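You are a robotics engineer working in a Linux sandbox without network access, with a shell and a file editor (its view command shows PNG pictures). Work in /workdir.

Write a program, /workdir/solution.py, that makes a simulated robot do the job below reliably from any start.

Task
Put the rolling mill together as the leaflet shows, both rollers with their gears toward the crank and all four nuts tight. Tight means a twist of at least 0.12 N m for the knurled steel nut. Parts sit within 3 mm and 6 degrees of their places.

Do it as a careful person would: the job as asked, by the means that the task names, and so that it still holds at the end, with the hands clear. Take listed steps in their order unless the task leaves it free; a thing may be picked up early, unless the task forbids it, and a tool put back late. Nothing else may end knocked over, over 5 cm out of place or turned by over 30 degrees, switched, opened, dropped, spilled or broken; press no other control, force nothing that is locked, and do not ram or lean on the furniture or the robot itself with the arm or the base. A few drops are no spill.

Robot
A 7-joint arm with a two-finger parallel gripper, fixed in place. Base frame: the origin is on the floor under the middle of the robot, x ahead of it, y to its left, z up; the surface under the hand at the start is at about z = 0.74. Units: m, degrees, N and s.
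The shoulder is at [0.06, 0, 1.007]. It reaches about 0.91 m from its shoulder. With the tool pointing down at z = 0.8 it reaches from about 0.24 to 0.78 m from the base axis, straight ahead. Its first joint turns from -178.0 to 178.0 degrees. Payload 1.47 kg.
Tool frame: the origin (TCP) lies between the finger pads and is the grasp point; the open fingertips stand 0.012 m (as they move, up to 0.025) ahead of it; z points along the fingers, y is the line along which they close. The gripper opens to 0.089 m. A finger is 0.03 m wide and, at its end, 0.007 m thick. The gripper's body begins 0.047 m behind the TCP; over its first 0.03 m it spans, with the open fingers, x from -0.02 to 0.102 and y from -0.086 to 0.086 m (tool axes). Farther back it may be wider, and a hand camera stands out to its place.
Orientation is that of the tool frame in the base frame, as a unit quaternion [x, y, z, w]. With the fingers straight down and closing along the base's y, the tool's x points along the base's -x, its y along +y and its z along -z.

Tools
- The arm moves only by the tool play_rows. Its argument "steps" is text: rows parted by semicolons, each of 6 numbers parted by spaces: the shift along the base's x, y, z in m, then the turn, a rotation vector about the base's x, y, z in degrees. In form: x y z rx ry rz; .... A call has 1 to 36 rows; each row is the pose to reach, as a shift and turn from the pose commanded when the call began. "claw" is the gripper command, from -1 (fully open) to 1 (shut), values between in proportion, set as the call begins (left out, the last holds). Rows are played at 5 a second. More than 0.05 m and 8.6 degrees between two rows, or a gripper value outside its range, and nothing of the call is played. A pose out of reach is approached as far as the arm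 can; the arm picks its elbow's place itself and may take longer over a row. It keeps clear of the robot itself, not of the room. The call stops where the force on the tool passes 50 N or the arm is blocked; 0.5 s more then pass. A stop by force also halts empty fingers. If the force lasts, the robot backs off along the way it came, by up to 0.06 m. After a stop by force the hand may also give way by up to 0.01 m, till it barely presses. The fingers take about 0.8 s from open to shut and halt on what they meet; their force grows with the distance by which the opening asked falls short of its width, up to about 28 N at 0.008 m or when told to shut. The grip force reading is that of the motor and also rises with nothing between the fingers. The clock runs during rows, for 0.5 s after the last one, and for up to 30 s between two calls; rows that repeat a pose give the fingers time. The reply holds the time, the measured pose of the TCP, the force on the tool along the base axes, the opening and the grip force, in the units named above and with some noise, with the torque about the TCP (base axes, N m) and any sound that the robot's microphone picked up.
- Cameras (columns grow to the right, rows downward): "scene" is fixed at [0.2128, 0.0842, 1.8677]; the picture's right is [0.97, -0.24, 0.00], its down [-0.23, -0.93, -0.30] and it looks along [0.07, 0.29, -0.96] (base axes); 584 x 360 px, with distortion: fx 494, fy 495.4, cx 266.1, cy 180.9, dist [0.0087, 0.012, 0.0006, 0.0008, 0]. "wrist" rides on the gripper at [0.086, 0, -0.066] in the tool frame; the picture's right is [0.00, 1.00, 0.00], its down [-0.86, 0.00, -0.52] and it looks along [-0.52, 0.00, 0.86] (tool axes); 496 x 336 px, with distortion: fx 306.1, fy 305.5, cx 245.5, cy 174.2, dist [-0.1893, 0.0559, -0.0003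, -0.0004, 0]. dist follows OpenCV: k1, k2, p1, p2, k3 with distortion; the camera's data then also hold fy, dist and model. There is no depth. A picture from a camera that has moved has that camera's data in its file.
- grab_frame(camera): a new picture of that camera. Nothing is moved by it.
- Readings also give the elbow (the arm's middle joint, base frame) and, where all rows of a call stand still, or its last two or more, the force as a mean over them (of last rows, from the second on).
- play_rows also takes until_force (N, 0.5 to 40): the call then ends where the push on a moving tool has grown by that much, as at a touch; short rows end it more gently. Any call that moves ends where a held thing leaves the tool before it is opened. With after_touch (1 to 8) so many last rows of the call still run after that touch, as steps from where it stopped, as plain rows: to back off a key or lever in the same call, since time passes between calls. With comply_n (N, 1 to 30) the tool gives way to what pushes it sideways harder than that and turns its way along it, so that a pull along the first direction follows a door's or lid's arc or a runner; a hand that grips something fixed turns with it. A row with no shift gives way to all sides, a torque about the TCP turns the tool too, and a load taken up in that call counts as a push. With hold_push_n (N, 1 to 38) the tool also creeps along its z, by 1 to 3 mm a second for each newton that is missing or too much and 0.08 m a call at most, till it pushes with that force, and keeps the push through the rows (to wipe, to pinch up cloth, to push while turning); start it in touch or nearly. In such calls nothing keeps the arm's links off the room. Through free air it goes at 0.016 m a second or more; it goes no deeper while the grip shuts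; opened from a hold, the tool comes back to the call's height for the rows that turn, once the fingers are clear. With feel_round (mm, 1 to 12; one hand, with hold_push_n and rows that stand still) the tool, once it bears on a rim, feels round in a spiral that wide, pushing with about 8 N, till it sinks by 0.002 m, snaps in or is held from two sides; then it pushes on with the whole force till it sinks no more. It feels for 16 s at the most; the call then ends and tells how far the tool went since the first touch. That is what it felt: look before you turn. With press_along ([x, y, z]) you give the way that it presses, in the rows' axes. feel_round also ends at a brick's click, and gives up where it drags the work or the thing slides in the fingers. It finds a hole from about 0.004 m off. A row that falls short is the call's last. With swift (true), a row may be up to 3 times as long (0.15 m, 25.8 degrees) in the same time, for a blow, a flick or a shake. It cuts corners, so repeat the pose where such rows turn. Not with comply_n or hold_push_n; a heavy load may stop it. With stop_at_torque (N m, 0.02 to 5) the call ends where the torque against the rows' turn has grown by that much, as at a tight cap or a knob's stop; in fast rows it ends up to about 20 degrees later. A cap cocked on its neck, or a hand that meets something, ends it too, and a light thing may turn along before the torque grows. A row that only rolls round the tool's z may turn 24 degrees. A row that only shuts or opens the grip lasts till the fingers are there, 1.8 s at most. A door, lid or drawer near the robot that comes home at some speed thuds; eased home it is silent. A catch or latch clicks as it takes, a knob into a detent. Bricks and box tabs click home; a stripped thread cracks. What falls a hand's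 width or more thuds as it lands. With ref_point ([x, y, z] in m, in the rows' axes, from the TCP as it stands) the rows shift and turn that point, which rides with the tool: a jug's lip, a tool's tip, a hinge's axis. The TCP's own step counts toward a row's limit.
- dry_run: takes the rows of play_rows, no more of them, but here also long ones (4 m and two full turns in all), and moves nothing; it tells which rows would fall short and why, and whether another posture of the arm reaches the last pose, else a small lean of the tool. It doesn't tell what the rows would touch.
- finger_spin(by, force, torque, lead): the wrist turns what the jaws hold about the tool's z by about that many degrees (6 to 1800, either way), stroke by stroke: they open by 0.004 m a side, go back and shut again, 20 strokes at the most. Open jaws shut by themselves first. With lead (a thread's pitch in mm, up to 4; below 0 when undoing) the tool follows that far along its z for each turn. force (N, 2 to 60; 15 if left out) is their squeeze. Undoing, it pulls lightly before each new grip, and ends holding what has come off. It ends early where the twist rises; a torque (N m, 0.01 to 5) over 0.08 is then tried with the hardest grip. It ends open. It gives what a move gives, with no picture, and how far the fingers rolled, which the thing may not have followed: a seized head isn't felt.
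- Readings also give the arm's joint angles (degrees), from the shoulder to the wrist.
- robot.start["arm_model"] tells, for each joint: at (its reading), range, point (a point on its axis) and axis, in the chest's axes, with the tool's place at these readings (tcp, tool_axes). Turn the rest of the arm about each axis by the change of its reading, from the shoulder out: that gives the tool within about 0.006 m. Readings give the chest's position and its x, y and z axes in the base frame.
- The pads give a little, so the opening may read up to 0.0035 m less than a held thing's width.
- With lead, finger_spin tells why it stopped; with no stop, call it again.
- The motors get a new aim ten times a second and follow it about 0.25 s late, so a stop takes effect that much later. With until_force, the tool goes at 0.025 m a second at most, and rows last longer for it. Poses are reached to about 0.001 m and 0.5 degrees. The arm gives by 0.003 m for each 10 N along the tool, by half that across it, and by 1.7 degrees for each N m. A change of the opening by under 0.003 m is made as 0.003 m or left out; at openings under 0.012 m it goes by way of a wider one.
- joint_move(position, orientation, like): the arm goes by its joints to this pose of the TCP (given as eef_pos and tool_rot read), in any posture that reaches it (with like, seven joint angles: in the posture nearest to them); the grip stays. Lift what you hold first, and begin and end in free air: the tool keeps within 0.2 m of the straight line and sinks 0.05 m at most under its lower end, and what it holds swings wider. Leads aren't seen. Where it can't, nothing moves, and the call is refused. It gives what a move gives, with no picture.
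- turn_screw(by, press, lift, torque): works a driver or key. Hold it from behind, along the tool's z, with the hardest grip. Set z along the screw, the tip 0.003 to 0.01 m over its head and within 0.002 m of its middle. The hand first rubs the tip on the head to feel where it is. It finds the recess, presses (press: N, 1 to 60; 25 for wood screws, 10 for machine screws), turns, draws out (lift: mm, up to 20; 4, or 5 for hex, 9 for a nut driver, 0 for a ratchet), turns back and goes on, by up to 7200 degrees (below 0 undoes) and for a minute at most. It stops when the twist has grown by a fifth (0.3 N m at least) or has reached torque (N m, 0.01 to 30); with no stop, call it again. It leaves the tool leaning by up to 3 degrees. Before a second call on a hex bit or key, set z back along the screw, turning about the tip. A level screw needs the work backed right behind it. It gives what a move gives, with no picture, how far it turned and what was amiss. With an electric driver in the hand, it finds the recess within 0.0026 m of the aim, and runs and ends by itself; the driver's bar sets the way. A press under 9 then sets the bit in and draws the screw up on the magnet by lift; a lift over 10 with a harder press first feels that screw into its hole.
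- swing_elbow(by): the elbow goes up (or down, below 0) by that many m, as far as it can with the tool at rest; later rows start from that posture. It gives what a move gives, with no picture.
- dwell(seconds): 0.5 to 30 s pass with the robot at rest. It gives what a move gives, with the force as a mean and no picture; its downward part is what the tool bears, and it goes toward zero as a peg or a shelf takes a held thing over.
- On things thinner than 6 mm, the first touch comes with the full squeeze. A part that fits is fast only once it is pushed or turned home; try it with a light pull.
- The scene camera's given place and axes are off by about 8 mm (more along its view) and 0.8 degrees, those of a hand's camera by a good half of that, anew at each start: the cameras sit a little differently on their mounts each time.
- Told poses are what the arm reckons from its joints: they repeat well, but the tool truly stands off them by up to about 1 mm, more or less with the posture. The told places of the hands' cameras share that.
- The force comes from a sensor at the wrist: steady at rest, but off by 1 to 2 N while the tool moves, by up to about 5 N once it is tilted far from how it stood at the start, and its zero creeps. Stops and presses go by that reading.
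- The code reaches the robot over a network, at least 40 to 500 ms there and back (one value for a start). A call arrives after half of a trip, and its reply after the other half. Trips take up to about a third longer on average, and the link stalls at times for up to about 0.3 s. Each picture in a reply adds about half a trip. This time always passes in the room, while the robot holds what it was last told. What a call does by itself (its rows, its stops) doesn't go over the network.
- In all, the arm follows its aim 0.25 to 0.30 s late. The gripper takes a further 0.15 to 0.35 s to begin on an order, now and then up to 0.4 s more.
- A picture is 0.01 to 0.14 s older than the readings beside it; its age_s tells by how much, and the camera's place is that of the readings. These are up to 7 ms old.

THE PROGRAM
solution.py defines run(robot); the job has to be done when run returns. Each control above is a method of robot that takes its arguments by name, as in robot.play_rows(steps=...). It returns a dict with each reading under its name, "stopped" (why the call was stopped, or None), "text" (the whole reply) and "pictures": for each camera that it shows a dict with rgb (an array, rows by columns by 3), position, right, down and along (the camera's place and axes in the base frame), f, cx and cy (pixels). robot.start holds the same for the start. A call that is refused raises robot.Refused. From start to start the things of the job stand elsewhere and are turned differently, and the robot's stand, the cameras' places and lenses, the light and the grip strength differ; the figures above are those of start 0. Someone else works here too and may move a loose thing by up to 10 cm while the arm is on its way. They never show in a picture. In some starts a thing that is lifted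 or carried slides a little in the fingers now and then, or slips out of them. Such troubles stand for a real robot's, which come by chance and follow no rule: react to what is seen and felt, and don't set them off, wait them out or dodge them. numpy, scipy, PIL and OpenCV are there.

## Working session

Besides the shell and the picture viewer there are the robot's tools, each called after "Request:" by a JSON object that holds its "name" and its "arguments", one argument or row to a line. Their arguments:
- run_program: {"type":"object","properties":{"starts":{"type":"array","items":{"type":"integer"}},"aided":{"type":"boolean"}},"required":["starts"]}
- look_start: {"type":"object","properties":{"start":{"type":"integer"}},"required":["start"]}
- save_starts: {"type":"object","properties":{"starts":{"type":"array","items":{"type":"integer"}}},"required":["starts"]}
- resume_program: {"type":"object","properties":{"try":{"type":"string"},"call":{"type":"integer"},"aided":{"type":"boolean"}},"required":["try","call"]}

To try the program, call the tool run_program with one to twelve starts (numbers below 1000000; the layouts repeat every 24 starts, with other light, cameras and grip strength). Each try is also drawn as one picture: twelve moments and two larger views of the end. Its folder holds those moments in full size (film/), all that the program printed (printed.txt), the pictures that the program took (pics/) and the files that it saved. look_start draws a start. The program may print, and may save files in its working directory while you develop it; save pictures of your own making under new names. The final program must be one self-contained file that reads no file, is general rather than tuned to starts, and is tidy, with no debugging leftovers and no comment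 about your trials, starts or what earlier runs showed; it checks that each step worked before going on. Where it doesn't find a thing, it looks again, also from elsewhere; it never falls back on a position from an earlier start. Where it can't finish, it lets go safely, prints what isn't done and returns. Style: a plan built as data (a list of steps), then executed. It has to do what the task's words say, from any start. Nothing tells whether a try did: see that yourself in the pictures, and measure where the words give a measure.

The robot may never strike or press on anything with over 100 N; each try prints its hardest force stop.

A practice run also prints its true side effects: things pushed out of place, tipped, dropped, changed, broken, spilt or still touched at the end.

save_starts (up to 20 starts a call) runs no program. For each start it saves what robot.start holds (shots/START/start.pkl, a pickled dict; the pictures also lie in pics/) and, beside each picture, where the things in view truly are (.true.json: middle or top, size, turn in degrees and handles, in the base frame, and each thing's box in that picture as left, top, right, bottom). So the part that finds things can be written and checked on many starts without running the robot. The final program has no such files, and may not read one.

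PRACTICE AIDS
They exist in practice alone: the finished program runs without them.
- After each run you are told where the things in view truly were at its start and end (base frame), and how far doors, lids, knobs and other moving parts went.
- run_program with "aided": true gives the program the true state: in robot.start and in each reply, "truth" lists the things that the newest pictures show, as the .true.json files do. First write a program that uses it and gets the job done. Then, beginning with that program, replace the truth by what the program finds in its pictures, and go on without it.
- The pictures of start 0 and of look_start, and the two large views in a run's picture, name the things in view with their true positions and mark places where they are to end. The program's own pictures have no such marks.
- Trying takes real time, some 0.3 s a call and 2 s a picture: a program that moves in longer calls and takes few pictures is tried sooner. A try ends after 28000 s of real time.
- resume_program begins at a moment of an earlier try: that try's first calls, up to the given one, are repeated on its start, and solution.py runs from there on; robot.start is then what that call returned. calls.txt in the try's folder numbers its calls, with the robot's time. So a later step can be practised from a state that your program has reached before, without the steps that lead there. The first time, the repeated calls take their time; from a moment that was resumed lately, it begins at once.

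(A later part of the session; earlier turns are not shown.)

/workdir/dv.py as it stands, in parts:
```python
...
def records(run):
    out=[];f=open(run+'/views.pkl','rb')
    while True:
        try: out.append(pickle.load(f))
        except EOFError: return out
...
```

```bash
cd /workdir && grep -v '^travel\|   pic ' runs/014_start4/log.txt | cut -c1-220 | head -70
```

```text
== step 0 find the mill call 0 clock 0.0 real 0
spot_mill 0.927214503288269
spot_mill 0.9206385016441345
mill [ 517.16 -119.55  740.3    -0.     -0.    -90.15] share 0.91 views 8 mount [-0.32  2.8  -5.68  0.41  0.31  0.16]
== step 1 find the parts call 20 clock 25.8 real 12
mill [ 517.11 -119.47  740.08   -0.     -0.    -90.03] share 0.88 views 10 mount [-0.28  2.83 -5.54  0.42  0.31  0.05]
parts [2, 1, 1, 2, 2, 2, 2, 4, 4]
== step 2 fit a tall bearing call 43 clock 59.1 real 80
tall bearing at [-160.  -28.   13.] direct w20/28 lean 0/0
 low look [ 0.47 -0.48  0.  ] score 0.89
 gripped w 19.9 F [-1.26  0.04  0.83] in hand [-0.62  0.03  0.13] share 0.67 free [-0.62  0.01 -0.24]
 over: w 19.9 slid [-0.01 -0.    0.15] turn -0.1 share 0.79
 mill seen [-0.04 -0.08] share 0.91
  lower touch h 67.4 entry 79 F [-0.9  0.1 -2. ] aim [0. 0.] off [-0.01  0.22]
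  lower free h 55.9 entry 79 F [-0.4 -0.1 -3.4] aim [0. 0.] off [0.39 0.22]
  lower free h 4.0 entry 79 F [-0.7 -0.2 -2.8] aim [0. 0.] off [-0.11  0.02]
  lower free h -1.9 entry 79 F [-0.5 -0.3 -2.8] aim [0. 0.] off [-0.01  0.02]
== step 3 fit a tall bearing call 68 clock 140.0 real 108
tall bearing at [-297.   95.   13.] direct w20/28 lean 0/0
 low look [ 0.04 -0.02  0.  ] score 0.88
 gripped w 19.9 F [-0.97  0.1   0.12] in hand [-0.44  0.07  0.47] share 0.73 free [-0.44  0.03  0.12]
 over: w 19.9 slid [-0.26  0.    0.45] turn -0.5 share 0.76
 mill seen [ 0.22 -0.12] share 0.88
  lower touch h 64.6 entry 79 F [-0.7 -0.1 -2.8] aim [0. 0.] off [0.36 0.11]
  lower touch h 64.5 entry 79 F [-1.2  0.2 -2.1] aim [0. 0.] off [0.16 0.21]
  lower touch h 64.6 entry 79 F [-1.1  0.  -2. ] aim [-0.  0.] off [0.16 0.21]
  lower touch h 64.4 entry 79 F [-1.3  0.2 -2.1] aim [0.4 0. ] off [0.46 0.11]
  lower touch h 64.7 entry 79 F [-1.1 -0.1 -2.1] aim [0.12 0.38] off [0.16 0.21]
  lower touch h 64.4 entry 79 F [-1.5 -0.1 -2.3] aim [-0.32  0.24] off [-0.74  0.01]
  lower free h 55.9 entry 79 F [-0.9  0.4 -2.7] aim [-0.32 -0.24] off [-0.44  0.01]
  lower free h 3.9 entry 79 F [-1.2 -0.3 -3.1] aim [-0.32 -0.24] off [-0.64  0.11]
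  lower free h -2.0 entry 79 F [-1.   0.2 -3.1] aim [-0.32 -0.24] off [-0.54 -0.09]
== step 4 lay in the lower roller call 106 clock 209.4 real 136
roller at [305.  70.  25.] direct w35/45 lean 0/0
 low look [-0.5  5.1  0. ] score 0.48
 gripped w 34.4 F [-5.98  1.68  1.81] in hand [-0.    0.05  0.36] share 0.21 free [ 0.1   0.12 -0.17]
 over: w 34.4 slid [ 0.76 -0.    1.99] turn 3.4 share 0.30
 mill seen [ 0.18 -0.12] share 0.71
  lower touch h 16.0 entry 18 F [-2.4  0.6 -5.8] aim [0. 0.] off [-0.53 -0.61]
  lower touch h 15.8 entry 18 F [-1.6  0.6 -5.7] aim [0. 0.] off [-0.23 -0.51]
  lower touch h 16.1 entry 18 F [-1.4  0.3 -5.4] aim [-0.  0.] off [ 0.07 -0.51]
  lower touch h 15.8 entry 18 F [-2.   0.4 -6. ] aim [0.4 0. ] off [ 0.37 -0.71]
  lower touch h 15.9 entry 18 F [-2.3  0.5 -5.4] aim [0.12 0.38] off [ 0.17 -0.51]
  lower touch h 15.9 entry 18 F [-1.2  0.  -5.5] aim [-0.32  0.24] off [ 0.27 -0.31]
  lower touch h 15.9 entry 18 F [-1.   0.1 -5.7] aim [-0.32 -0.24] off [ 0.27 -1.01]
  lower touch h 15.8 entry 18 F [-1.5  0.7 -5.2] aim [ 0.12 -0.38] off [ 0.17 -1.11]
  lower touch h 16.4 entry 18 F [-2.1  0.  -5.9] aim [0.9 0. ] off [ 1.07 -0.21]
  lower touch h 15.8 entry 18 F [-2.1  0.6 -5.6] aim [0.56 0.7 ] off [0.27 0.19]
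  lower touch h 16.0 entry 18 F [-1.2 -0.2 -6. ] aim [-0.2   0.88] off [0.07 0.29]
  lower touch h 15.8 entry 18 F [-0.8  0.6 -4.8] aim [-0.81  0.39] off [-0.03 -0.11]
  lower touch h 15.9 entry 18 F [-0.5  0.3 -4.8] aim [-0.81 -0.39] off [-0.03 -0.91]
  lower touch h 15.9 entry 18 F [-1.1 -0.2 -5.6] aim [-0.2  -0.88] off [ 0.17 -2.11]
  lower touch h 16.0 entry 18 F [-2.2  0.3 -6. ] aim [ 0.56 -0.7 ] off [ 0.67 -1.01]
  lower touch h 16.5 entry 18 F [-2.   0.6 -5.6] aim [1.6 0. ] off [ 1.87 -0.41]
  lower touch h 15.9 entry 18 F [-1.7  0.1 -5.4] aim [1.29 0.94] off [0.97 0.79]
  lower touch h 15.6 entry 18 F [-1.   0.2 -6.1] aim [0.49 1.52] off [0.47 1.39]
  lower touch h 15.7 entry 18 F [-0.1  0.  -4.4] aim [-0.49  1.52] off [-0.13  0.49]
  lower touch h 15.8 entry 18 F [-0.8  0.3 -5.2] aim [-1.29  0.94] off [-0.33 -0.21]
  lower touch h 15.6 entry 18 F [-0.5  0.3 -5. ] aim [-1.6  0. ] off [-0.73 -0.51]
  lower touch h 15.6 entry 18 F [-0.8  0.3 -5.3] aim [-1.29 -0.94] off [-0.63 -1.51]
  lower touch h 15.8 entry 18 F [-2.2  0.3 -5.8] aim [-0.49 -1.52] off [-0.53 -2.21]
  lower touch h 16.0 entry 18 F [-2.   0.3 -5.7] aim [ 0.49 -1.52] off [ 0.17 -2.41]
  lower touch h 16.8 entry 18 F [-2.2  0.2 -5.2] aim [ 1.29 -0.94] off [ 1.47 -1.61]
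roller at [305.  -4.  25.] direct w35/45 lean 0/0
 low look [-2.58 -0.4   0.  ] score 0.68
 gripped w 34.4 F [-1.25  0.41  0.58] in hand [ 0.57  0.06 -0.65] share 0.35 free [0.59 0.01 0.21]
 over: w 34.4 slid [0.   0.   0.12] turn 0.2 share 0.63
 mill seen [ 0.03 -0.03] share 0.78
  lower touch h 36.5 entry 18 F [-1.5  0.6 -3.9] aim [0. 0.] off [5.61 0.13]
  lower touch h 36.4 entry 18 F [-1.7  0.1 -5.6] aim [0. 0.] off [ 5.81 -0.17]
```

View /workdir/runs/014_start4/film.png

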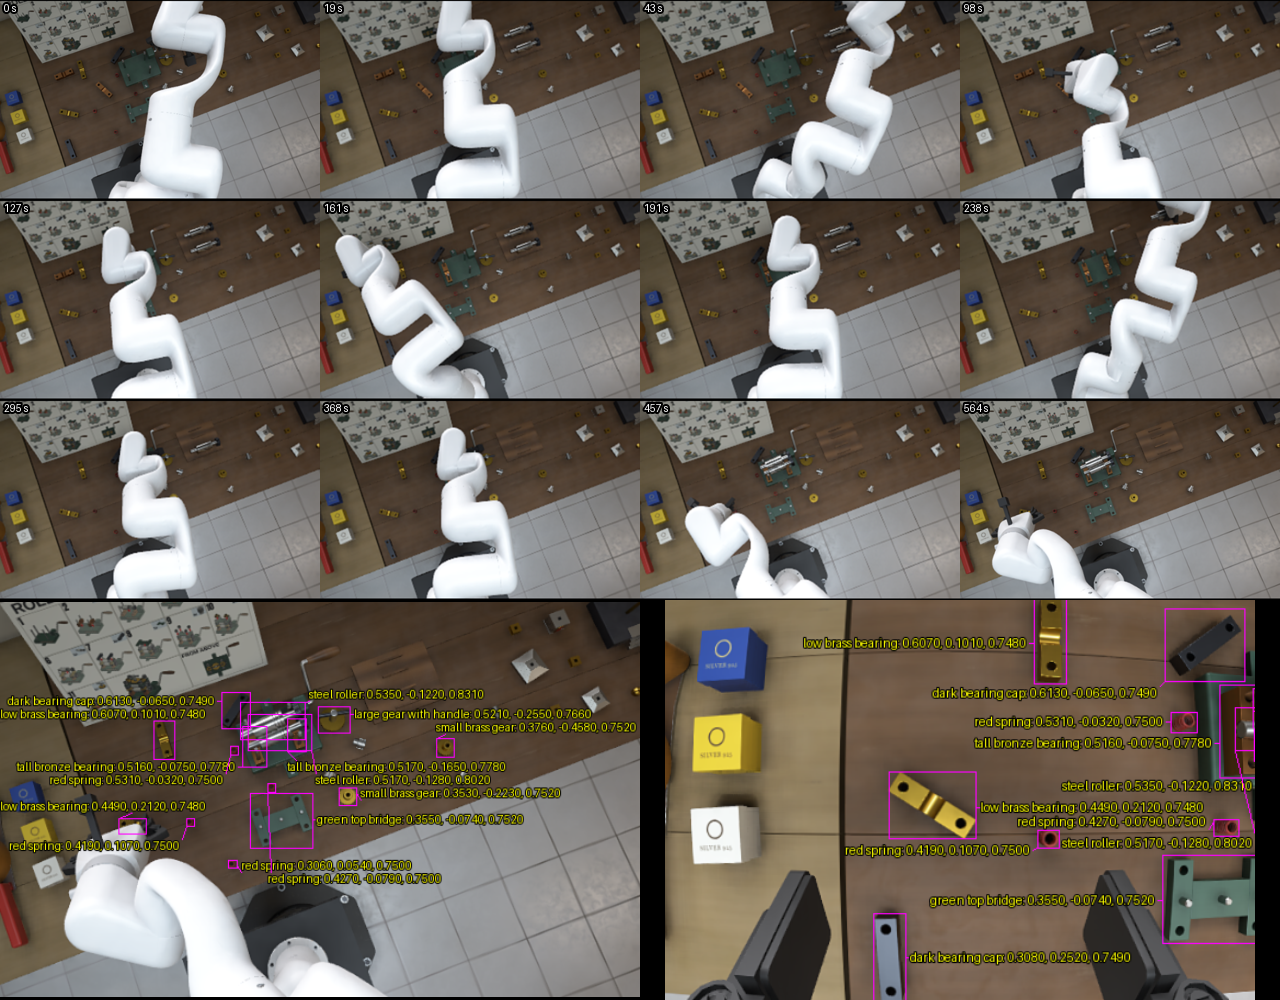

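```bash
cd /workdir && cat dv.py dev.py && python dv.py runs/014_start4 v/a.png 3 _04_
```

```text
"""dv.py run out cols name-substring... : overlays of logged views"""
from dev import *
def records(run):
    out=[];f=open(run+'/views.pkl','rb')
    while True:
        try: out.append(pickle.load(f))
        except EOFError: return out
def rebuild(run,r):
    name,num,pose,tool,width,wood,items,st=r
    v=View({**num,'rgb':cv2.imdecode(num['rgb'],1)},wood=wood);v.pose=pose;v.hand=(jaws(round(width)),tool)
    return v,[(KINDS[k[0]].shape if k else MILL,T) for k,T in items]
if __name__=='__main__':
    run=sys.argv[1];ims=[]
    for r in records(run):
        if any(a in r[0] for a in sys.argv[4:]):
            v,items=rebuild(run,r);ims.append(label(overlay(v,items,1.5 if int(sys.argv[3])<3 else 1,others=[v.hand]),r[0]))
    grid(ims,int(sys.argv[3]),sys.argv[2])
import glob,json,pickle,os,time,sys
import cv2
src="".join(open(f).read() for f in sorted(glob.glob("/workdir/src/s[0-9]_*.py")))+"\ndef log(*a,**k): pass\ndef picture(*a): pass\n"
exec(compile(src,'all.py','exec'))
np.set_printoptions(precision=2,suppress=True,linewidth=170)
def load(path):
    p=json.load(open(path.replace('.png','.json')));p['rgb']=cv2.imread(path)[:,:,::-1].copy();return p
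def truth(s):
    out={}
    for f in glob.glob(f'/workdir/shots/{s}/pics/*.true.json'):
        t=json.load(open(f));t=t['things'] if isinstance(t,dict) else t
        for x in t: out[(x['name'],tuple(x.get('centre',x.get('top',[0]))))]=x
    return list(out.values())
def overlay(view,items,sc=2,roi=None,others=()):
    im=cv2.resize(np.clip(255*(view.rgb[:,:,::-1]/255.)**.8,0,255).astype(np.uint8),None,fx=sc,fy=sc,interpolation=cv2.INTER_CUBIC)
    for so,T in items:
        keep=[s.crisp for s in so]
        for s in so:s.crisp=1
        uv=outline(view,so,T,others)[1]
        for s,k in zip(so,keep):s.crisp=k
        for p in (uv+.5)*sc-.5: cv2.circle(im,(int(round(p[0])),int(round(p[1]))),1 if sc>2.5 else 0,(255,0,255),-1)
    if roi is not None:
        x,y,w,h=[int(v*sc) for v in roi]; im=cv2.getRectSubPix(im,(w,h),(x,y))
    return im
def grid(ims,cols,out):
    H=max(i.shape[0] for i in ims);W=max(i.shape[1] for i in ims)
    ims=[cv2.copyMakeBorder(i,0,H-i.shape[0],0,W-i.shape[1],0) for i in ims]
    while len(ims)%cols: ims.append(ims[0]*0)
    cv2.imwrite(out,np.vstack([np.hstack(ims[i:i+cols]) for i in range(0,len(ims),cols)]))
def label(im,t,y=12):
    cv2.putText(im,str(t),(2,y),0,0.42,(0,255,255),1);return im
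def show(T): return np.r_[T[:3,3],rotation_vector(T)]
MOUNT=pose_of((86,0,-66),Rotation.from_matrix(np.array([[0,1,0],[-.856,0,-.517],[-.517,0,.856]]).T).as_matrix())
def survey_views(s):
    M,cal=pickle.load(open('/workdir/cal.pkl','rb'))[s]
    fs=sorted(glob.glob(f'/workdir/runs/008_start{s}/pics/*_wrist.png'))[1:]
    wood=wood_colour(View(load(fs[2])).rgb)
    V=[View(load(f),cal,wood) for f in fs]
    for v in V:
        v.tool=v.told@inv(MOUNT); v.hand=(jaws(89),v.tool)
    return M,V
def faces(obs,shape,reach=2,colour=None,pose_free=''):
    """obs: list of (view,pose,others). Offsets of each solid's faces (outward +), robust LS."""
    for i,so in enumerate(shape):
        A=[];b=[];W=[]
        for v,T,others in obs:
            keep=[s.crisp for s in shape]
            for s in shape:s.crisp=0
            so.crisp=1
            pts,px,n,w=outline(v,shape,T,others)
            for s,k in zip(shape,keep):s.crisp=k
            if len(pts)<3: continue
            off,cl=seek_edges(v,px,n,reach,colour,v.silhouette(shape,T) if colour else None)
            L=carry(so.back,pts);D=[]
            if isinstance(so,Box):
                for a in range(3):
                    for sg in(-1,1): D.append((abs(L[:,a]-sg*so.half[a])<1e-6)[:,None]*np.eye(3)[a]*sg)
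            else:
                D=[L*(1,1,0)/so.half[0],(abs(L[:,2]+so.half[2])<1e-6)[:,None]*-Z,(abs(L[:,2]-so.half[2])<1e-6)[:,None]*Z,0*L+X,0*L+Y]
            A.append(np.array([((v.pixels(pts+.01*d@so.frame[:3,:3].T,T)-px)*n).sum(1)/.01 for d in D]).T);b.append(off);W.append(cl)
        if not A: continue
        A=np.vstack(A);b=np.concatenate(b);W=np.concatenate(W)
        x=solve(A,b,W,reach/3,.3)
        print(' ',type(so).__name__,so.frame[:3,3],so.half,'d(-x+x-y+y-z+z)' if isinstance(so,Box) else 'd(r,bot,top,x,y)',x,'n',len(b),'res %.2f'%np.median(abs(b-A@x)))

NAMES={'tall bronze bearing':TALL_BEARING,'low brass bearing':LOW_BEARING,'dark bearing cap':CAP,'red spring':SPRING,'small brass gear':SMALL_GEAR,'large gear with handle':LARGE_GEAR,'green top bridge':BRIDGE,'steel roller':ROLLER}
```

View /workdir/v/a.png

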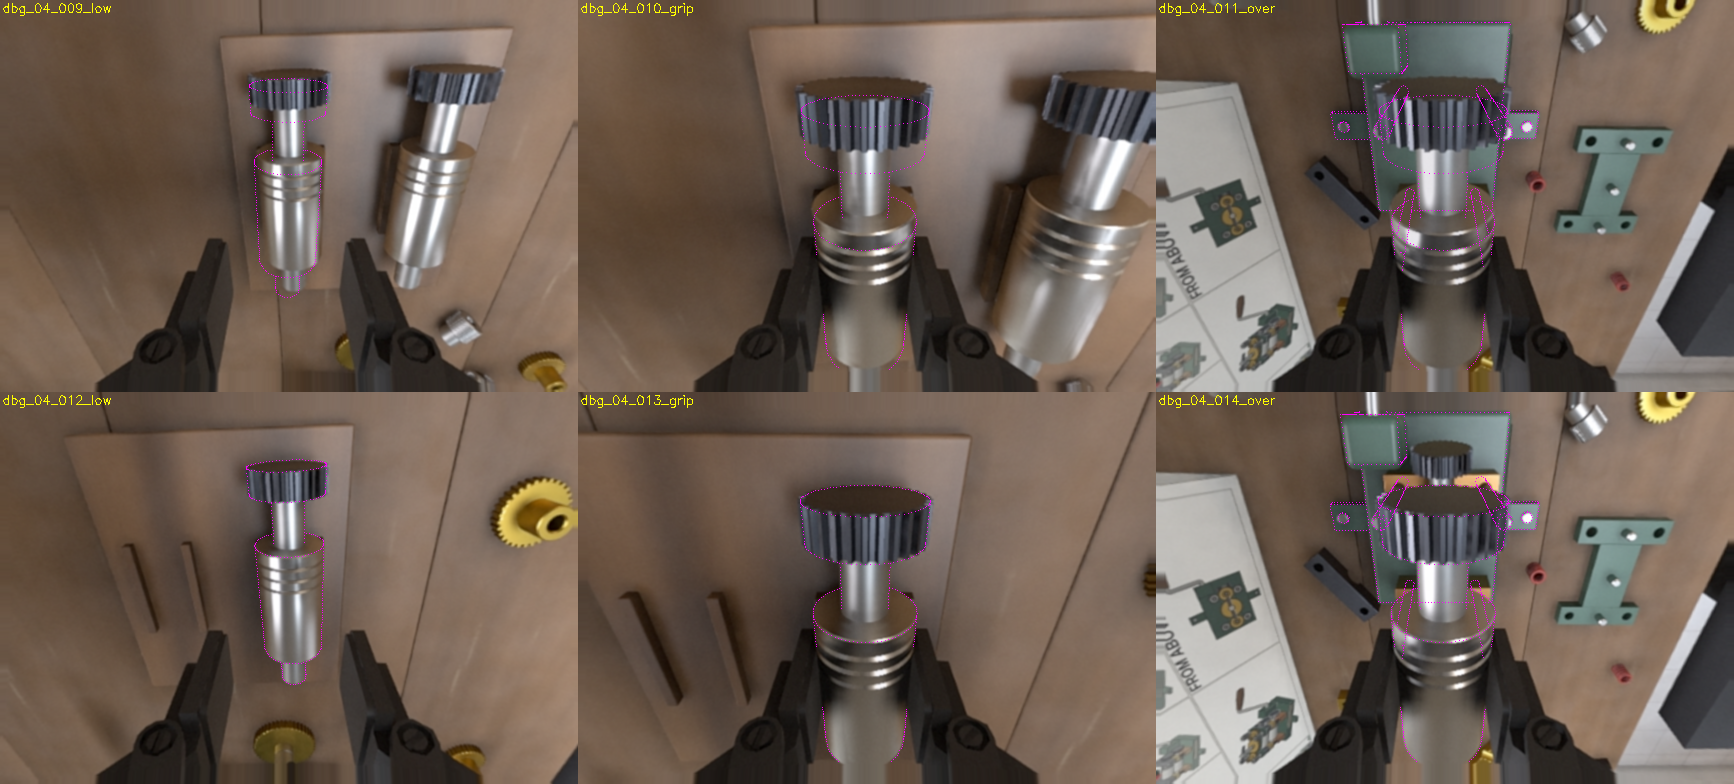

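```bash
cd /workdir && for s in 1 2 3; do echo "#### $s"; grep -v '^travel\|   pic \|lower free\|mill seen\|spot_mill' runs/014_start$s/log.txt | awk '/lower touch/{n++; h=$4; next} {if(n) print "   touches",n,"last h",h; n=0; print}' | grep -v '^==' | sed 's/  */ /g' | cut -c1-120 | awk '/ at \[/{if(l)print l; l=$0; next}{l=l " |" $0}END{print l}' | sed 's/gripped//; s/low look/ll/; s/ score / s/; s/ share / s/g; s/F \[[^]]*\]//; s/the twist at the wrist rose to the torque asked for/TIGHT/' | cut -c1-290 | tail -22; done
```

```text
#### 1
 |mill [486.05 316.44 739.64 0. 0. -45.04] s0.92 views 8 mount [-1.26 -0.35 1.02 -0.36 -0.1 0.09] |mill [485.98 316.45 739.39 0. 0. -44.98] s0.88 views 10 mount [-1.21 -0.25 1.05 -0.33 -0.1 0.02] |parts [2, 1, 1, 2, 2, 2, 2, 4, 4]
tall bearing at [-162. 67. 13.] direct w20/28 lean 0/0 | ll [0.44 0.12 0. ] s0.91 |  w 19.9  in hand [ 0.19 0.23 -0.1 ] s0.67 free [0.16 0.19 0.15] | over: w 19.9 slid [-0.14 -0. 0.33] turn -0.5 s0.79
tall bearing at [-306. -202. 13.] direct w20/28 lean 0/0 | ll [ 0.65 -0.1 0. ] s0.91 |  w 19.9  in hand [0.24 0.33 0.21] s0.73 free [0.23 0.32 0.07] | over: w 19.9 slid [-0.05 -0. 0.26] turn -0.5 s0.81
roller at [305. -8. 25.] direct w35/45 lean 0/0 | ll [-1.5 1.89 0. ] s0.61 |  w 34.3  in hand [-0.6 0.28 0.58] s0.13 free [-0.57 0.19 0.22] | over: w 34.3 slid [-0.17 0. -0.29] turn -0.6 s0.38 | touches 19 last h 0.5
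spring at [-85. 17. 10.] direct w15/23 lean 15/15 | ll [-0.06 0.12 0. ] s0.91 |  w 14.9  in hand [0.24 0.28 0.25] s0.64 free [0.23 0.13 0. ] | over: w 14.9 slid [ 0.4 0. -0.99] turn -4.5 s0.75 | touches 2 last h 62.0
spring at [-98. -46. 10.] direct w15/23 lean 0/0 | ll [-0.2 0.05 0. ] s0.94 |  w 15.1  in hand [ 0.05 0.28 -0.32] s0.54 free [0.01 0.21 0. ] | over: w 15.1 slid [-0.07 -0. -0.02] turn -1.9 s0.82 | touches 1 last h 1.1
spring at [-174. -87. 10.] direct w15/23 lean 0/0 | ll [0.52 0.15 0. ] s0.96 |  w 15.1  in hand [-0.27 0.28 0.52] s0.48 free [-0.25 0.28 0. ] | over: w 15.1 slid [ 1.07 -0. -0.62] turn 2.4 s0.84
spring at [-183. -191. 10.] direct w15/23 lean 15/15 | ll [ 0.2 -0.2 0. ] s0.96 |  w 14.9  in hand [0.45 0.28 0.39] s0.60 free [0.46 0.34 0. ] | over: w 14.9 slid [ 2.13 0. -2.14] turn 0.5 s0.68
low bearing at [-112. 140. 8.] direct w20/28 lean 0/0 | ll [ 0.57 -0.22 0. ] s0.90 |  w 19.9  in hand [0.18 0.26 0.05] s0.76 free [0.16 0.23 0.09] | over: w 19.9 slid [-0.23 -0. 0.37] turn -0.5 s0.85 | touches 1 last h 1.3
low bearing at [-119. -138. 8.] direct w20/28 lean 0/0 | ll [ 0.65 -0.27 0. ] s0.92 |  w 19.9  in hand [-0.55 0.26 0.34] s0.69 free [-0.55 0.36 -0.24] | over: w 19.9 slid [ 0.07 -0. -0.08] turn 0.2 s0.83 | touches 1 last h 0.8
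roller at [305. 66. 25.] direct w35/45 lean 15/15 | ll [1.7 1.52 0. ] s0.88 |  w 34.8  in hand [0.18 0.26 0.39] s0.47 free [ 0.18 0.16 -0.21] | over: w 34.8 slid [-0.02 -0. 0.14] turn 0.1 s0.75 | touches 1 last h 0.9
bearing cap at [-298. -121. 9.] direct w20/28 lean 0/0 | ll [ 0.35 -0.5 0. ] s0.94 |  w 19.9  in hand [0.3 0.29 0.24] s0.57 free [0.31 0.32 0.12] | over: w 19.9 slid [-0.28 -0. 0.38] turn -0.7 s0.76 | touches 1 last h 17.7
bearing cap at [-412. -150. 9.] direct w20/28 lean 0/0 | ll [ 0.23 -0.25 0. ] s0.86 |  w 19.9  in hand [-0.04 0.22 0.18] s0.64 free [-0.02 0.22 -0.07] | over: w 19.9 slid [-0.09 0. -0.04] turn 0.1 s0.71
bridge at [ 38. -180. 12.] direct w38/49 lean 0/0 | ll [ 0.15 -0.45 0. ] s0.89 |  w 37.9  in hand [-0.51 0.26 0.71] s0.65 free [-0.46 0.26 0.2 ] | over: w 37.9 slid [-0.06 0. 0.28] turn 0.7 s0.67 | touches 7 last h 0.9
nut at [162. 16. 11.] direct w21/29 lean 15/75 | ll [ 0.47 -0.17 0. ] s0.73 |  w 20.4  in hand [-0.23 0.26 0.3 ] s0.28 free [0.15 0.19 0.43] | over: w 20.4 slid [-0.14 0. 0.08] turn -0.7 s0.61 | spin 1060.0 dz -2.9 strokes: 7 | spin 900.0 dz -5.3 strokes: 6 | ! 463 finger_spin TIGHT [] | s
nut at [ -55. -199. 11.] direct w21/29 lean 45/45 | ll [0.05 3.83 0. ] s0.37 |  w 20.4  in hand [ 2.31 0.26 -1.32] s0.20 free [ 3.41 -0.04 -0.11] | over: w 20.4 slid [-3.82 0. 2.81] turn -4.5 s0.93 | spin 1090.0 dz -2.1 strokes: 7 | spin 900.0 dz -4.2 strokes: 6 | ! 503 finger_spin TIGHT [
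nut at [ 375. -142. 11.] direct w21/29 lean 60/30 | ll [ 0.19 -0.32 0. ] s0.84 |  w 20.4  in hand [ 0.31 0.26 -0.07] s0.44 free [ 0.37 -0.36 1.11] | over: w 20.4 slid [ 1.96 0. -1.8 ] turn 1.6 s0.82 | spin 1060.0 dz -4.0 strokes: 7 | spin 890.0 dz -6.4 strokes: 6 | ! 544 finger_spin TIGHT 
#### 2
tall bearing at [-75. 107. 13.] direct w20/28 lean 0/0 | ll [-0.22 -0.34 0. ] s0.89 |  w 20.0  in hand [-0.1 0.56 0.01] s0.74 free [-0.1 0.39 0.29] | over: w 20.0 slid [-0.17 0. 0.39] turn -0.7 s0.68 | touches 7 last h 64.6
tall bearing at [-175. 108. 13.] direct w20/28 lean 0/0 | ll [ 0.2 -0.13 0. ] s0.91 |  w 20.0  in hand [0.52 0.68 0.48] s0.69 free [ 0.52 0.72 -0.13] | over: w 20.0 slid [-0.02 0. 0.1 ] turn -0.3 s0.75 | touches 1 last h 63.9
roller at [305. 66. 25.] direct w35/45 lean 15/15 | ll [1.42 1.04 0. ] s0.79 |  w 34.7  in hand [-0.96 0.62 -0.05] s0.45 free [-0.96 0.8 -0.15] | over: w 34.7 slid [-0.05 0. 0.13] turn 0.1 s0.73 | touches 1 last h 0.7
spring at [ 77. 109. 10.] direct w15/23 lean 15/15 | ll [ 0.03 -0.43 0. ] s0.92 |  w 15.2  in hand [-0.18 0.62 0.42] s0.61 free [-0.17 0.62 0. ] | over: w 15.2 slid [ 2.03 -0. -1.4 ] turn 0.9 s0.65 | touches 5 last h 62.7
spring at [-123. -62. 10.] direct w15/23 lean 0/0 | ll [-0.17 -0.14 0. ] s0.95 |  w 15.2  in hand [-0.99 0.62 0.66] s0.60 free [-0.99 0.58 -0. ] | over: w 15.2 slid [-0.8 0. 0.6] turn -1.3 s0.79 | touches 3 last h 0.2
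spring at [-212. 6. 10.] direct w15/23 lean 0/0 | ll [ 0.38 -0.29 0. ] s0.94 |  w 14.7  in hand [0.63 0.62 0.37] s0.48 free [0.67 0.84 0. ] | over: w 14.7 slid [ 1.04 -0. -2.34] turn -4.9 s0.79
spring at [-286. -21. 10.] direct w15/23 lean 0/0 | ll [ 0.1 -0.1 0. ] s0.94 |  w 15.2  in hand [ 0.33 0.62 -0.35] s0.58 free [0.46 0.66 0. ] | over: w 15.2 slid [ 1.83 0. -2.99] turn -6.3 s0.79
low bearing at [-141. 12. 8.] direct w20/28 lean 0/0 | ll [ 0.65 -0.35 0. ] s0.90 |  w 20.0  in hand [0.53 0.65 0.07] s0.70 free [ 0.54 0.68 -0.1 ] | over: w 20.0 slid [-0.03 0. 0.14] turn -0.3 s0.77
low bearing at [-336. -59. 8.] direct w20/28 lean 0/0 | ll [ 0.22 -0.24 0. ] s0.91 |  w 20.0  in hand [-0.22 0.67 0.61] s0.64 free [-0.22 0.71 -0.1 ] | over: w 20.0 slid [ 0.03 -0. -0.01] turn -0.1 s0.76 | touches 1 last h 0.9
roller at [305. -4. 25.] direct w35/45 lean 0/0 | ll [-1.53 -1.92 0. ] s0.66 |  w 34.4  in hand [-0.34 0.66 -0.08] s0.29 free [-0.37 0.43 0.07] | over: w 34.4 slid [ 0.04 -0. -0.12] turn -0.1 s0.59 | touches 1 last h 0.7
bearing cap at [-213. -130. 9.] direct w20/28 lean 0/0 | ll [ 0.76 -0.56 0. ] s0.94 |  w 20.0  in hand [0.38 0.6 0.34] s0.57 free [ 0.39 0.62 -0.06] | over: w 20.0 slid [-0.12 -0. 0.14] turn -0.1 s0.73 | touches 1 last h 17.5
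bearing cap at [-315. 128. 9.] direct w20/28 lean 0/0 | ll [ 0.52 -0.5 0. ] s0.86 |  w 20.0  in hand [0.5 0.28 0.32] s0.54 free [ 0.53 0.36 -0.3 ] | over: w 20.0 slid [ 1.03 -0. -1.18] turn 0.7 s0.53
bridge at [ 13. -185. 12.] direct w38/49 lean 0/0 | ll [-0.43 0.25 0. ] s0.91 |  w 38.1  in hand [-0.39 0.63 0.34] s0.65 free [-0.47 0.52 0.23] | over: w 38.1 slid [ 0.03 -0. -0.12] turn 0.0 s0.71 | touches 6 last h 0.6
nut at [148. -33. 11.] direct w21/29 lean 0/90 | ll [-0.08 -0.76 0. ] s0.72 |  w 20.0  in hand [-0.24 0.63 -0.2 ] s0.42 free [-0.23 0.55 0.17] | over: w 20.0 slid [ 1.26 0. -1.15] turn 3.8 s0.64 | touches 1 last h 0.7 | spin 1060.0 dz -3.7 strokes: 7 | spin 900.0 dz -7.4 strokes: 6 | ! 453
nut at [ 266. -214. 11.] direct w21/29 lean 30/60 | ll [-5.25 3.05 0. ] s0.50
nut at [ 266. -213. 11.] direct w21/29 lean 30/60 | ll [-5.62 2.13 0. ] s0.51
nut at [ 266. -213. 11.] direct w21/29 lean 30/60 | ll [-5.58 2.13 0. ] s0.49 |  w 20.3  in hand [ 4.33 0.63 -2.31] s0.42 free [4.47 0.47 0.33] | over: w 20.3 slid [0.16 0. 0.4 ] turn -1.9 s0.68 | touches 1 last h 0.1 | spin 1090.0 dz -2.9 strokes: 7 | spin 880.0 dz -4.8 strokes: 6 | ! 522
nut at [ 416. -176. 11.] direct w21/29 lean 60/30 | ll [-0.31 -0.36 0. ] s0.79 |  w 20.3  in hand [-0.03 0.63 0.95] s0.24 free [-0.02 1.49 -0.53] | over: w 20.3 slid [ 3.17 -0. -3.15] turn -4.1 s0.57 | spin 1060.0 dz -3.3 strokes: 7 | spin 890.0 dz -6.2 strokes: 6 | ! 562 finger_spin TIGHT
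nut at [ 488. -184. 11.] direct w21/29 lean 60/30 | ll [-0.34 0.12 0. ] s0.72 |  w 20.3  in hand [-0.39 0.63 -0.32] s0.30 free [-0.44 1.32 -0.58] | over: w 20.3 slid [ 2.52 0. -2.19] turn 0.4 s0.57 | touches 1 last h 1.1 | spin 1060.0 dz -3.3 strokes: 7 | spin 900.0 dz -5.4 strokes: 6 | ! 
small gear at [110. 39. 12.] direct w17/25 lean 15/15 |  w 17.9  in hand [-1.39 0.63 0.56] s0.60 free [-1.43 0.73 0. ] | over: w 17.9 slid [-0.25 -0. 0.26] turn -0.3 s0.66 | touches 3 last h 0.9
small gear at [298. 249. 12.] direct w17/25 lean 45/45 | ll [0.27 0.37 0. ] s0.84 |  w 17.9  in hand [-0.6 0.63 -0.03] s0.48 free [-0.57 1.09 -0. ] | over: w 17.9 slid [-0.44 0. 0.25] turn -0.6 s0.69 | touches 1 last h 1.1
large gear at [ 169. -130. 26.] direct w15/23 lean 0/0 | ll [-0.27 0.05 0. ] s0.82 |  w 16.0  in hand [-0.86 0.63 -0.18] s0.44 free [-0.85 0.41 0.42] | over: w 16.0 slid [-0.11 0. 0.28] turn -0.1 s0.58
#### 3
tall bearing at [-356. -84. 13.] direct w20/28 lean 0/0 | ll [ 0.31 -0.37 0. ] s0.70 |  w 20.0  in hand [-0.84 -0.57 -0.28] s0.55 free [-0.86 -0.63 0.19] | over: w 20.0 slid [-0.65 0. 0.96] turn -0.8 s0.76
roller at [304. 68. 25.] direct w35/45 lean 0/0 | ll [-0.32 -0.63 0. ] s0.79 |  w 34.4  in hand [ 0.07 -0.57 1.08] s0.27 free [ 0.08 -0.49 -0.15] | over: w 34.4 slid [-0.25 -0. 1.64] turn 1.1 s0.59 | touches 1 last h 0.5
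spring at [-82. 28. 10.] direct w15/23 lean 15/15 | ll [-0.19 -0.56 0. ] s0.75 |  w 15.1  in hand [-1.22 -0.57 -0.15] s0.45 free [-1.21 -0.6 -0. ] | over: w 15.1 slid [ 0.39 0. -0.67] turn -0.5 s0.70
spring at [-164. 22. 10.] direct w15/23 lean 0/0 | ll [ 0.02 -0.3 0. ] s0.93
spring at [-127. 136. 10.] direct w15/23 lean 0/0 | ll [0.45 0.04 0. ] s0.92 |  w 14.8  in hand [ 0.28 -0.57 0.09] s0.60 free [ 0.21 -0.24 0. ] | over: w 14.8 slid [-0.4 0. 0.52] turn -0.6 s0.74
spring at [-206. 51. 10.] direct w15/23 lean 0/0 | ll [ 0.01 -0.11 0. ] s0.95
spring at [-206. 51. 10.] direct w15/23 lean 0/0 | ll [-0.14 -0.15 0. ] s0.94 |  w 15.1  in hand [ 0.51 -0.55 2.2 ] s0.76 free [ 0.59 -0.36 0. ] | over: w 15.1 slid [-0.66 -0. 0.46] turn -1.8 s0.79
spring at [-238. -89. 10.] direct w15/23 lean 0/0 | ll [ 0.02 -0.55 0. ] s0.95 |  w 15.1  in hand [-0.34 -0.57 -0.09] s0.48 free [-0.32 -0.57 -0. ] | over: w 15.1 slid [ 0.79 0. -0.94] turn -0.2 s0.70
low bearing at [-219. -8. 8.] direct w20/28 lean 0/0 | ll [ 0.11 -0.79 0. ] s0.92 |  w 20.0  in hand [-0.27 -0.61 0.62] s0.68 free [-0.27 -0.61 0.07] | over: w 20.0 slid [ 0.26 -0. -0.23] turn 0.2 s0.76 | touches 4 last h 1.0
low bearing at [-280. -152. 8.] direct w20/28 lean 0/0 | ll [ 0.1 -0.51 0. ] s0.91 |  w 20.0  in hand [-1.04 -0.38 0.28] s0.74 free [-1.07 -0.37 -0.08] | over: w 20.0 slid [-0.68 0. 0.91] turn -0.9 s0.78 | touches 1 last h 1.3
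roller at [304. -8. 25.] direct w35/45 lean 0/0 | ll [ 2. -0.69 0. ] s0.83 |  w 34.4  in hand [ 0.14 -0.57 0.14] s0.27 free [ 0.12 -0.44 -0.23] | over: w 34.4 slid [-0.16 0. 0.99] turn 0.8 s0.59 | touches 1 last h 0.8
bearing cap at [-186. -110. 9.] direct w20/28 lean 15/15 | ll [ 0.14 -0.16 0. ] s0.95 |  w 20.0  in hand [-0.9 -0.42 0.69] s0.68 free [-0.92 -0.4 -0.03] | over: w 20.0 slid [-0.18 0. 0.27] turn -0.0 s0.74
bearing cap at [-214. 84. 9.] direct w20/28 lean 0/0 | ll [ 0.05 -0.44 0. ] s0.96 |  w 20.0  in hand [ 0.9 -0.19 0.17] s0.50 free [ 0.9 -0.31 0.25] | over: w 20.0 slid [-0.03 -0. 0.06] turn -0.1 s0.69
bridge at [ -67. -113. 12.] direct w38/49 lean 0/0 | ll [-0.37 -0.41 0. ] s0.91 |  w 38.0  in hand [ 0.82 -0.49 -0.04] s0.64 free [ 0.82 -0.54 0.04] | over: w 38.0 slid [-0.11 0. -0.26] turn -0.5 s0.62 | touches 1 last h 0.8
nut at [ 98. -62. 11.] direct w21/29 lean 30/60 | ll [-0.04 -0.34 0. ] s0.89 |  w 20.3  in hand [-0.45 -0.49 0.48] s0.47 free [-0.45 -0.48 0.1 ] | over: w 20.3 slid [-1.54 -0. 1.75] turn 0.4 s0.64 | touches 1 last h 0.5 | spin 1060.0 dz -3.7 strokes: 7 | spin 900.0 dz -6.3 strokes: 6 | ! 4
nut at [ 212. -119. 11.] direct w21/29 lean 30/60 | ll [-1.11 -1.07 0. ] s0.56 |  w 20.3  in hand [ 1.03 -0.49 -0. ] s0.47 free [ 1.09 -0.34 -0.62] | over: w 20.3 slid [ 0.23 -0. -0.04] turn -2.7 s0.83 | touches 1 last h 0.4 | spin 1060.0 dz -3.6 strokes: 7 | spin 900.0 dz -6.0 strokes: 6 
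nut at [399. -35. 11.] RELOCATE w25/33 lean 0/0 | ll [ 0.33 -0.21 0. ] s0.85 |  w 25.9  in hand [-1.41 -0.49 0.13] s0.59 free [-1.48 -0.4 -0.59] | over: w 25.9 slid [ 1.63 0. -0.49] turn 0.0 s0.60 | touches 1 last h 0.1
nut at [-370. -95. 11.] direct w21/29 lean 45/45 | ll [-0.88 0.2 0. ] s0.87 |  w 20.9  in hand [-0.8 -0.49 -0.47] s0.42 free [-0.81 -1.02 0.24] | over: w 20.9 slid [ 2. -0. -1.01] turn 2.7 s0.59 | touches 1 last h 1.0 | spin 1050.0 dz -2.9 strokes: 7 | spin 900.0 dz -5.1 strokes: 6 | ! 545
nut at [ 441. -100. 11.] direct w21/29 lean 30/60 | ll [ 0.55 -0.67 0. ] s0.33 |  w 20.3  in hand [-0.92 -0.49 0.44] s0.44 free [-0.93 -0.14 0.8 ] | over: w 20.3 slid [-0.84 -0. 0.7 ] turn -4.0 s0.79 | spin 1050.0 dz -3.0 strokes: 7 | spin 900.0 dz -7.1 strokes: 6 | ! 589 finger_spin TIGHT
small gear at [149. -53. 12.] direct w17/25 lean 0/0 | ll [ 0.7 -0.48 0. ] s0.89 |  w 17.6  in hand [ 0.77 -0.49 -0.47] s0.48 free [ 0.79 -0.31 -0. ] | over: w 17.6 slid [-0.07 0. 0.02] turn -0.3 s0.60 | touches 1 last h 1.1
small gear at [ 284. -100. 12.] direct w17/25 lean 0/0 | ll [ 0.14 -0.44 0. ] s0.88 |  w 17.6  in hand [ 0.08 -0.49 0.1 ] s0.45 free [ 0.05 -0.3 -0. ] | over: w 17.6 slid [-1.2 0. 0.88] turn -0.8 s0.52 | touches 2 last h 0.8
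large gear at [ 116. -175. 26.] direct w15/23 lean 0/0 | ll [ 0.07 -0.41 0. ] s0.86 |  w 16.0  in hand [-1.2 -0.49 0.23] s0.40 free [-1.13 -0.43 0.49] | over: w 16.0 slid [-1.24 0. 1.55] turn -0.2 s0.49
```

```bash
cd /workdir && grep -n -A22 'spring at \[-164' runs/014_start3/log.txt | cut -c1-200; grep -A32 'spring at \[-206' runs/014_start3/log.txt | head -14 | cut -c1-200; python - <<'E'
from dv import *
print([r[0] for r in records('runs/014_start3') if r[0][4:6] in('06','07')])
E
python dv.py runs/014_start3 v/a.png 4 dbg_06_ dbg_07_
```

```text
92:spring at [-164.   22.   10.] direct w15/23 lean 0/0
93-travel 0 J [ 11.    4.7   0.2 115.9   0.1  59.4  -3.6] dJ 0 err [ 0.26 -0.02 -0.35  0.1   0.13  0.18]
94- low look [ 0.02 -0.3   0.  ] score 0.93
95-   pic dbg_06_017_low
96-travel 0 J [ 10.3 -17.8   1.  153.5   0.9  13.2  -0.6] dJ 1 err [-0.13 -0.14 -0.57 -0.06  0.01  0.14]
97-travel 0 J [  6.7   2.6  -1.2 132.2   0.5  14.3  -0.5] dJ 1 err [ 0.65  0.51 -0.09  0.09  0.03  0.05]
98-spring at [-127.  136.   10.] direct w15/23 lean 0/0
99-travel 0 J [ 7.1 25.4 -1.8 87.5  0.6 67.1  5.4] dJ 2 err [-0.13 -0.04 -0.05 -0.23  0.    0.11]
100- low look [0.45 0.04 0.  ] score 0.92
101-   pic dbg_06_018_low
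102- gripped w 14.8 F [0.19 0.15 0.58] in hand [ 0.28 -0.57  0.09] share 0.60 free [ 0.21 -0.24  0.  ]
103-   pic dbg_06_019_grip
104-travel 0 J [-12.3   7.1  -0.9 112.8   0.3  60.2   1.7] dJ 1 err [ 0.85 -0.98 -0.55  0.21 -0.14 -0.06]
105- over: w 14.8 slid [-0.4   0.    0.52] turn -0.6 share 0.74
106- mill seen [ 0.3  -0.27] share 0.82
107-   pic dbg_06_020_over
108-  lower free h 45.6 entry 68 F [0.1 0.2 0.2] aim [0. 0.] off [-0.2   0.07]
109-  lower free h 4.0 entry 68 F [0.1 0.1 0.3] aim [0. 0.] off [ 0.4  -0.33]
110-  lower free h 0.1 entry 68 F [0.4 0.  2.6] aim [0. 0.] off [ 0.6  -0.23]
111-   pic dbg_06_021_done
112-== step 7 fit a spring call 189 clock 367.0 real 202
113-travel 0 J [ 13.  -10.    2.3 146.3   2.   12.5  -1.7] dJ 2 err [ 0.38  0.31 -0.15  0.16  0.15  0.09]
114-spring at [-206.   51.   10.] direct w15/23 lean 0/0
spring at [-206.   51.   10.] direct w15/23 lean 0/0
travel 0 J [ 11.   12.4   3.4 106.1  -0.9  61.5  74.7] dJ 3 err [-0.56  0.07  0.35  0.06  0.1  -0.1 ]
 low look [ 0.01 -0.11  0.  ] score 0.95
   pic dbg_07_022_low
travel 3 J [ 16.1 -10.   -1.  146.1  -0.6  13.    0.6] dJ 1 err [ 0.03 -0.66 -0.48  0.04 -0.11  0.19]
spring at [-206.   51.   10.] direct w15/23 lean 0/0
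travel 0 J [ 14.   12.5   0.1 105.9   0.   61.8  74. ] dJ 0 err [ 0.07 -0.03 -0.05 -0.21 -0.14 -0.1 ]
 low look [-0.14 -0.15  0.  ] score 0.94
   pic dbg_07_023_low
 gripped w 15.1 F [0.86 0.62 3.31] in hand [ 0.51 -0.55  2.2 ] share 0.76 free [ 0.59 -0.36  0.  ]
   pic dbg_07_024_grip
travel 0 J [  3.2  -4.3  -6.6 126.1  -0.5  58.4  12.2] dJ 7 err [-0.06  0.36 -0.25 -0.04 -0.34  0.4 ]
 over: w 15.1 slid [-0.66 -0.    0.46] turn -1.8 share 0.79
 mill seen [ 0.17 -0.23] share 0.80
['dbg_06_017_low', 'dbg_06_018_low', 'dbg_06_019_grip', 'dbg_06_020_over', 'dbg_06_021_done', 'dbg_07_022_low', 'dbg_07_023_low', 'dbg_07_024_grip', 'dbg_07_025_over', 'dbg_07_026_done']
```

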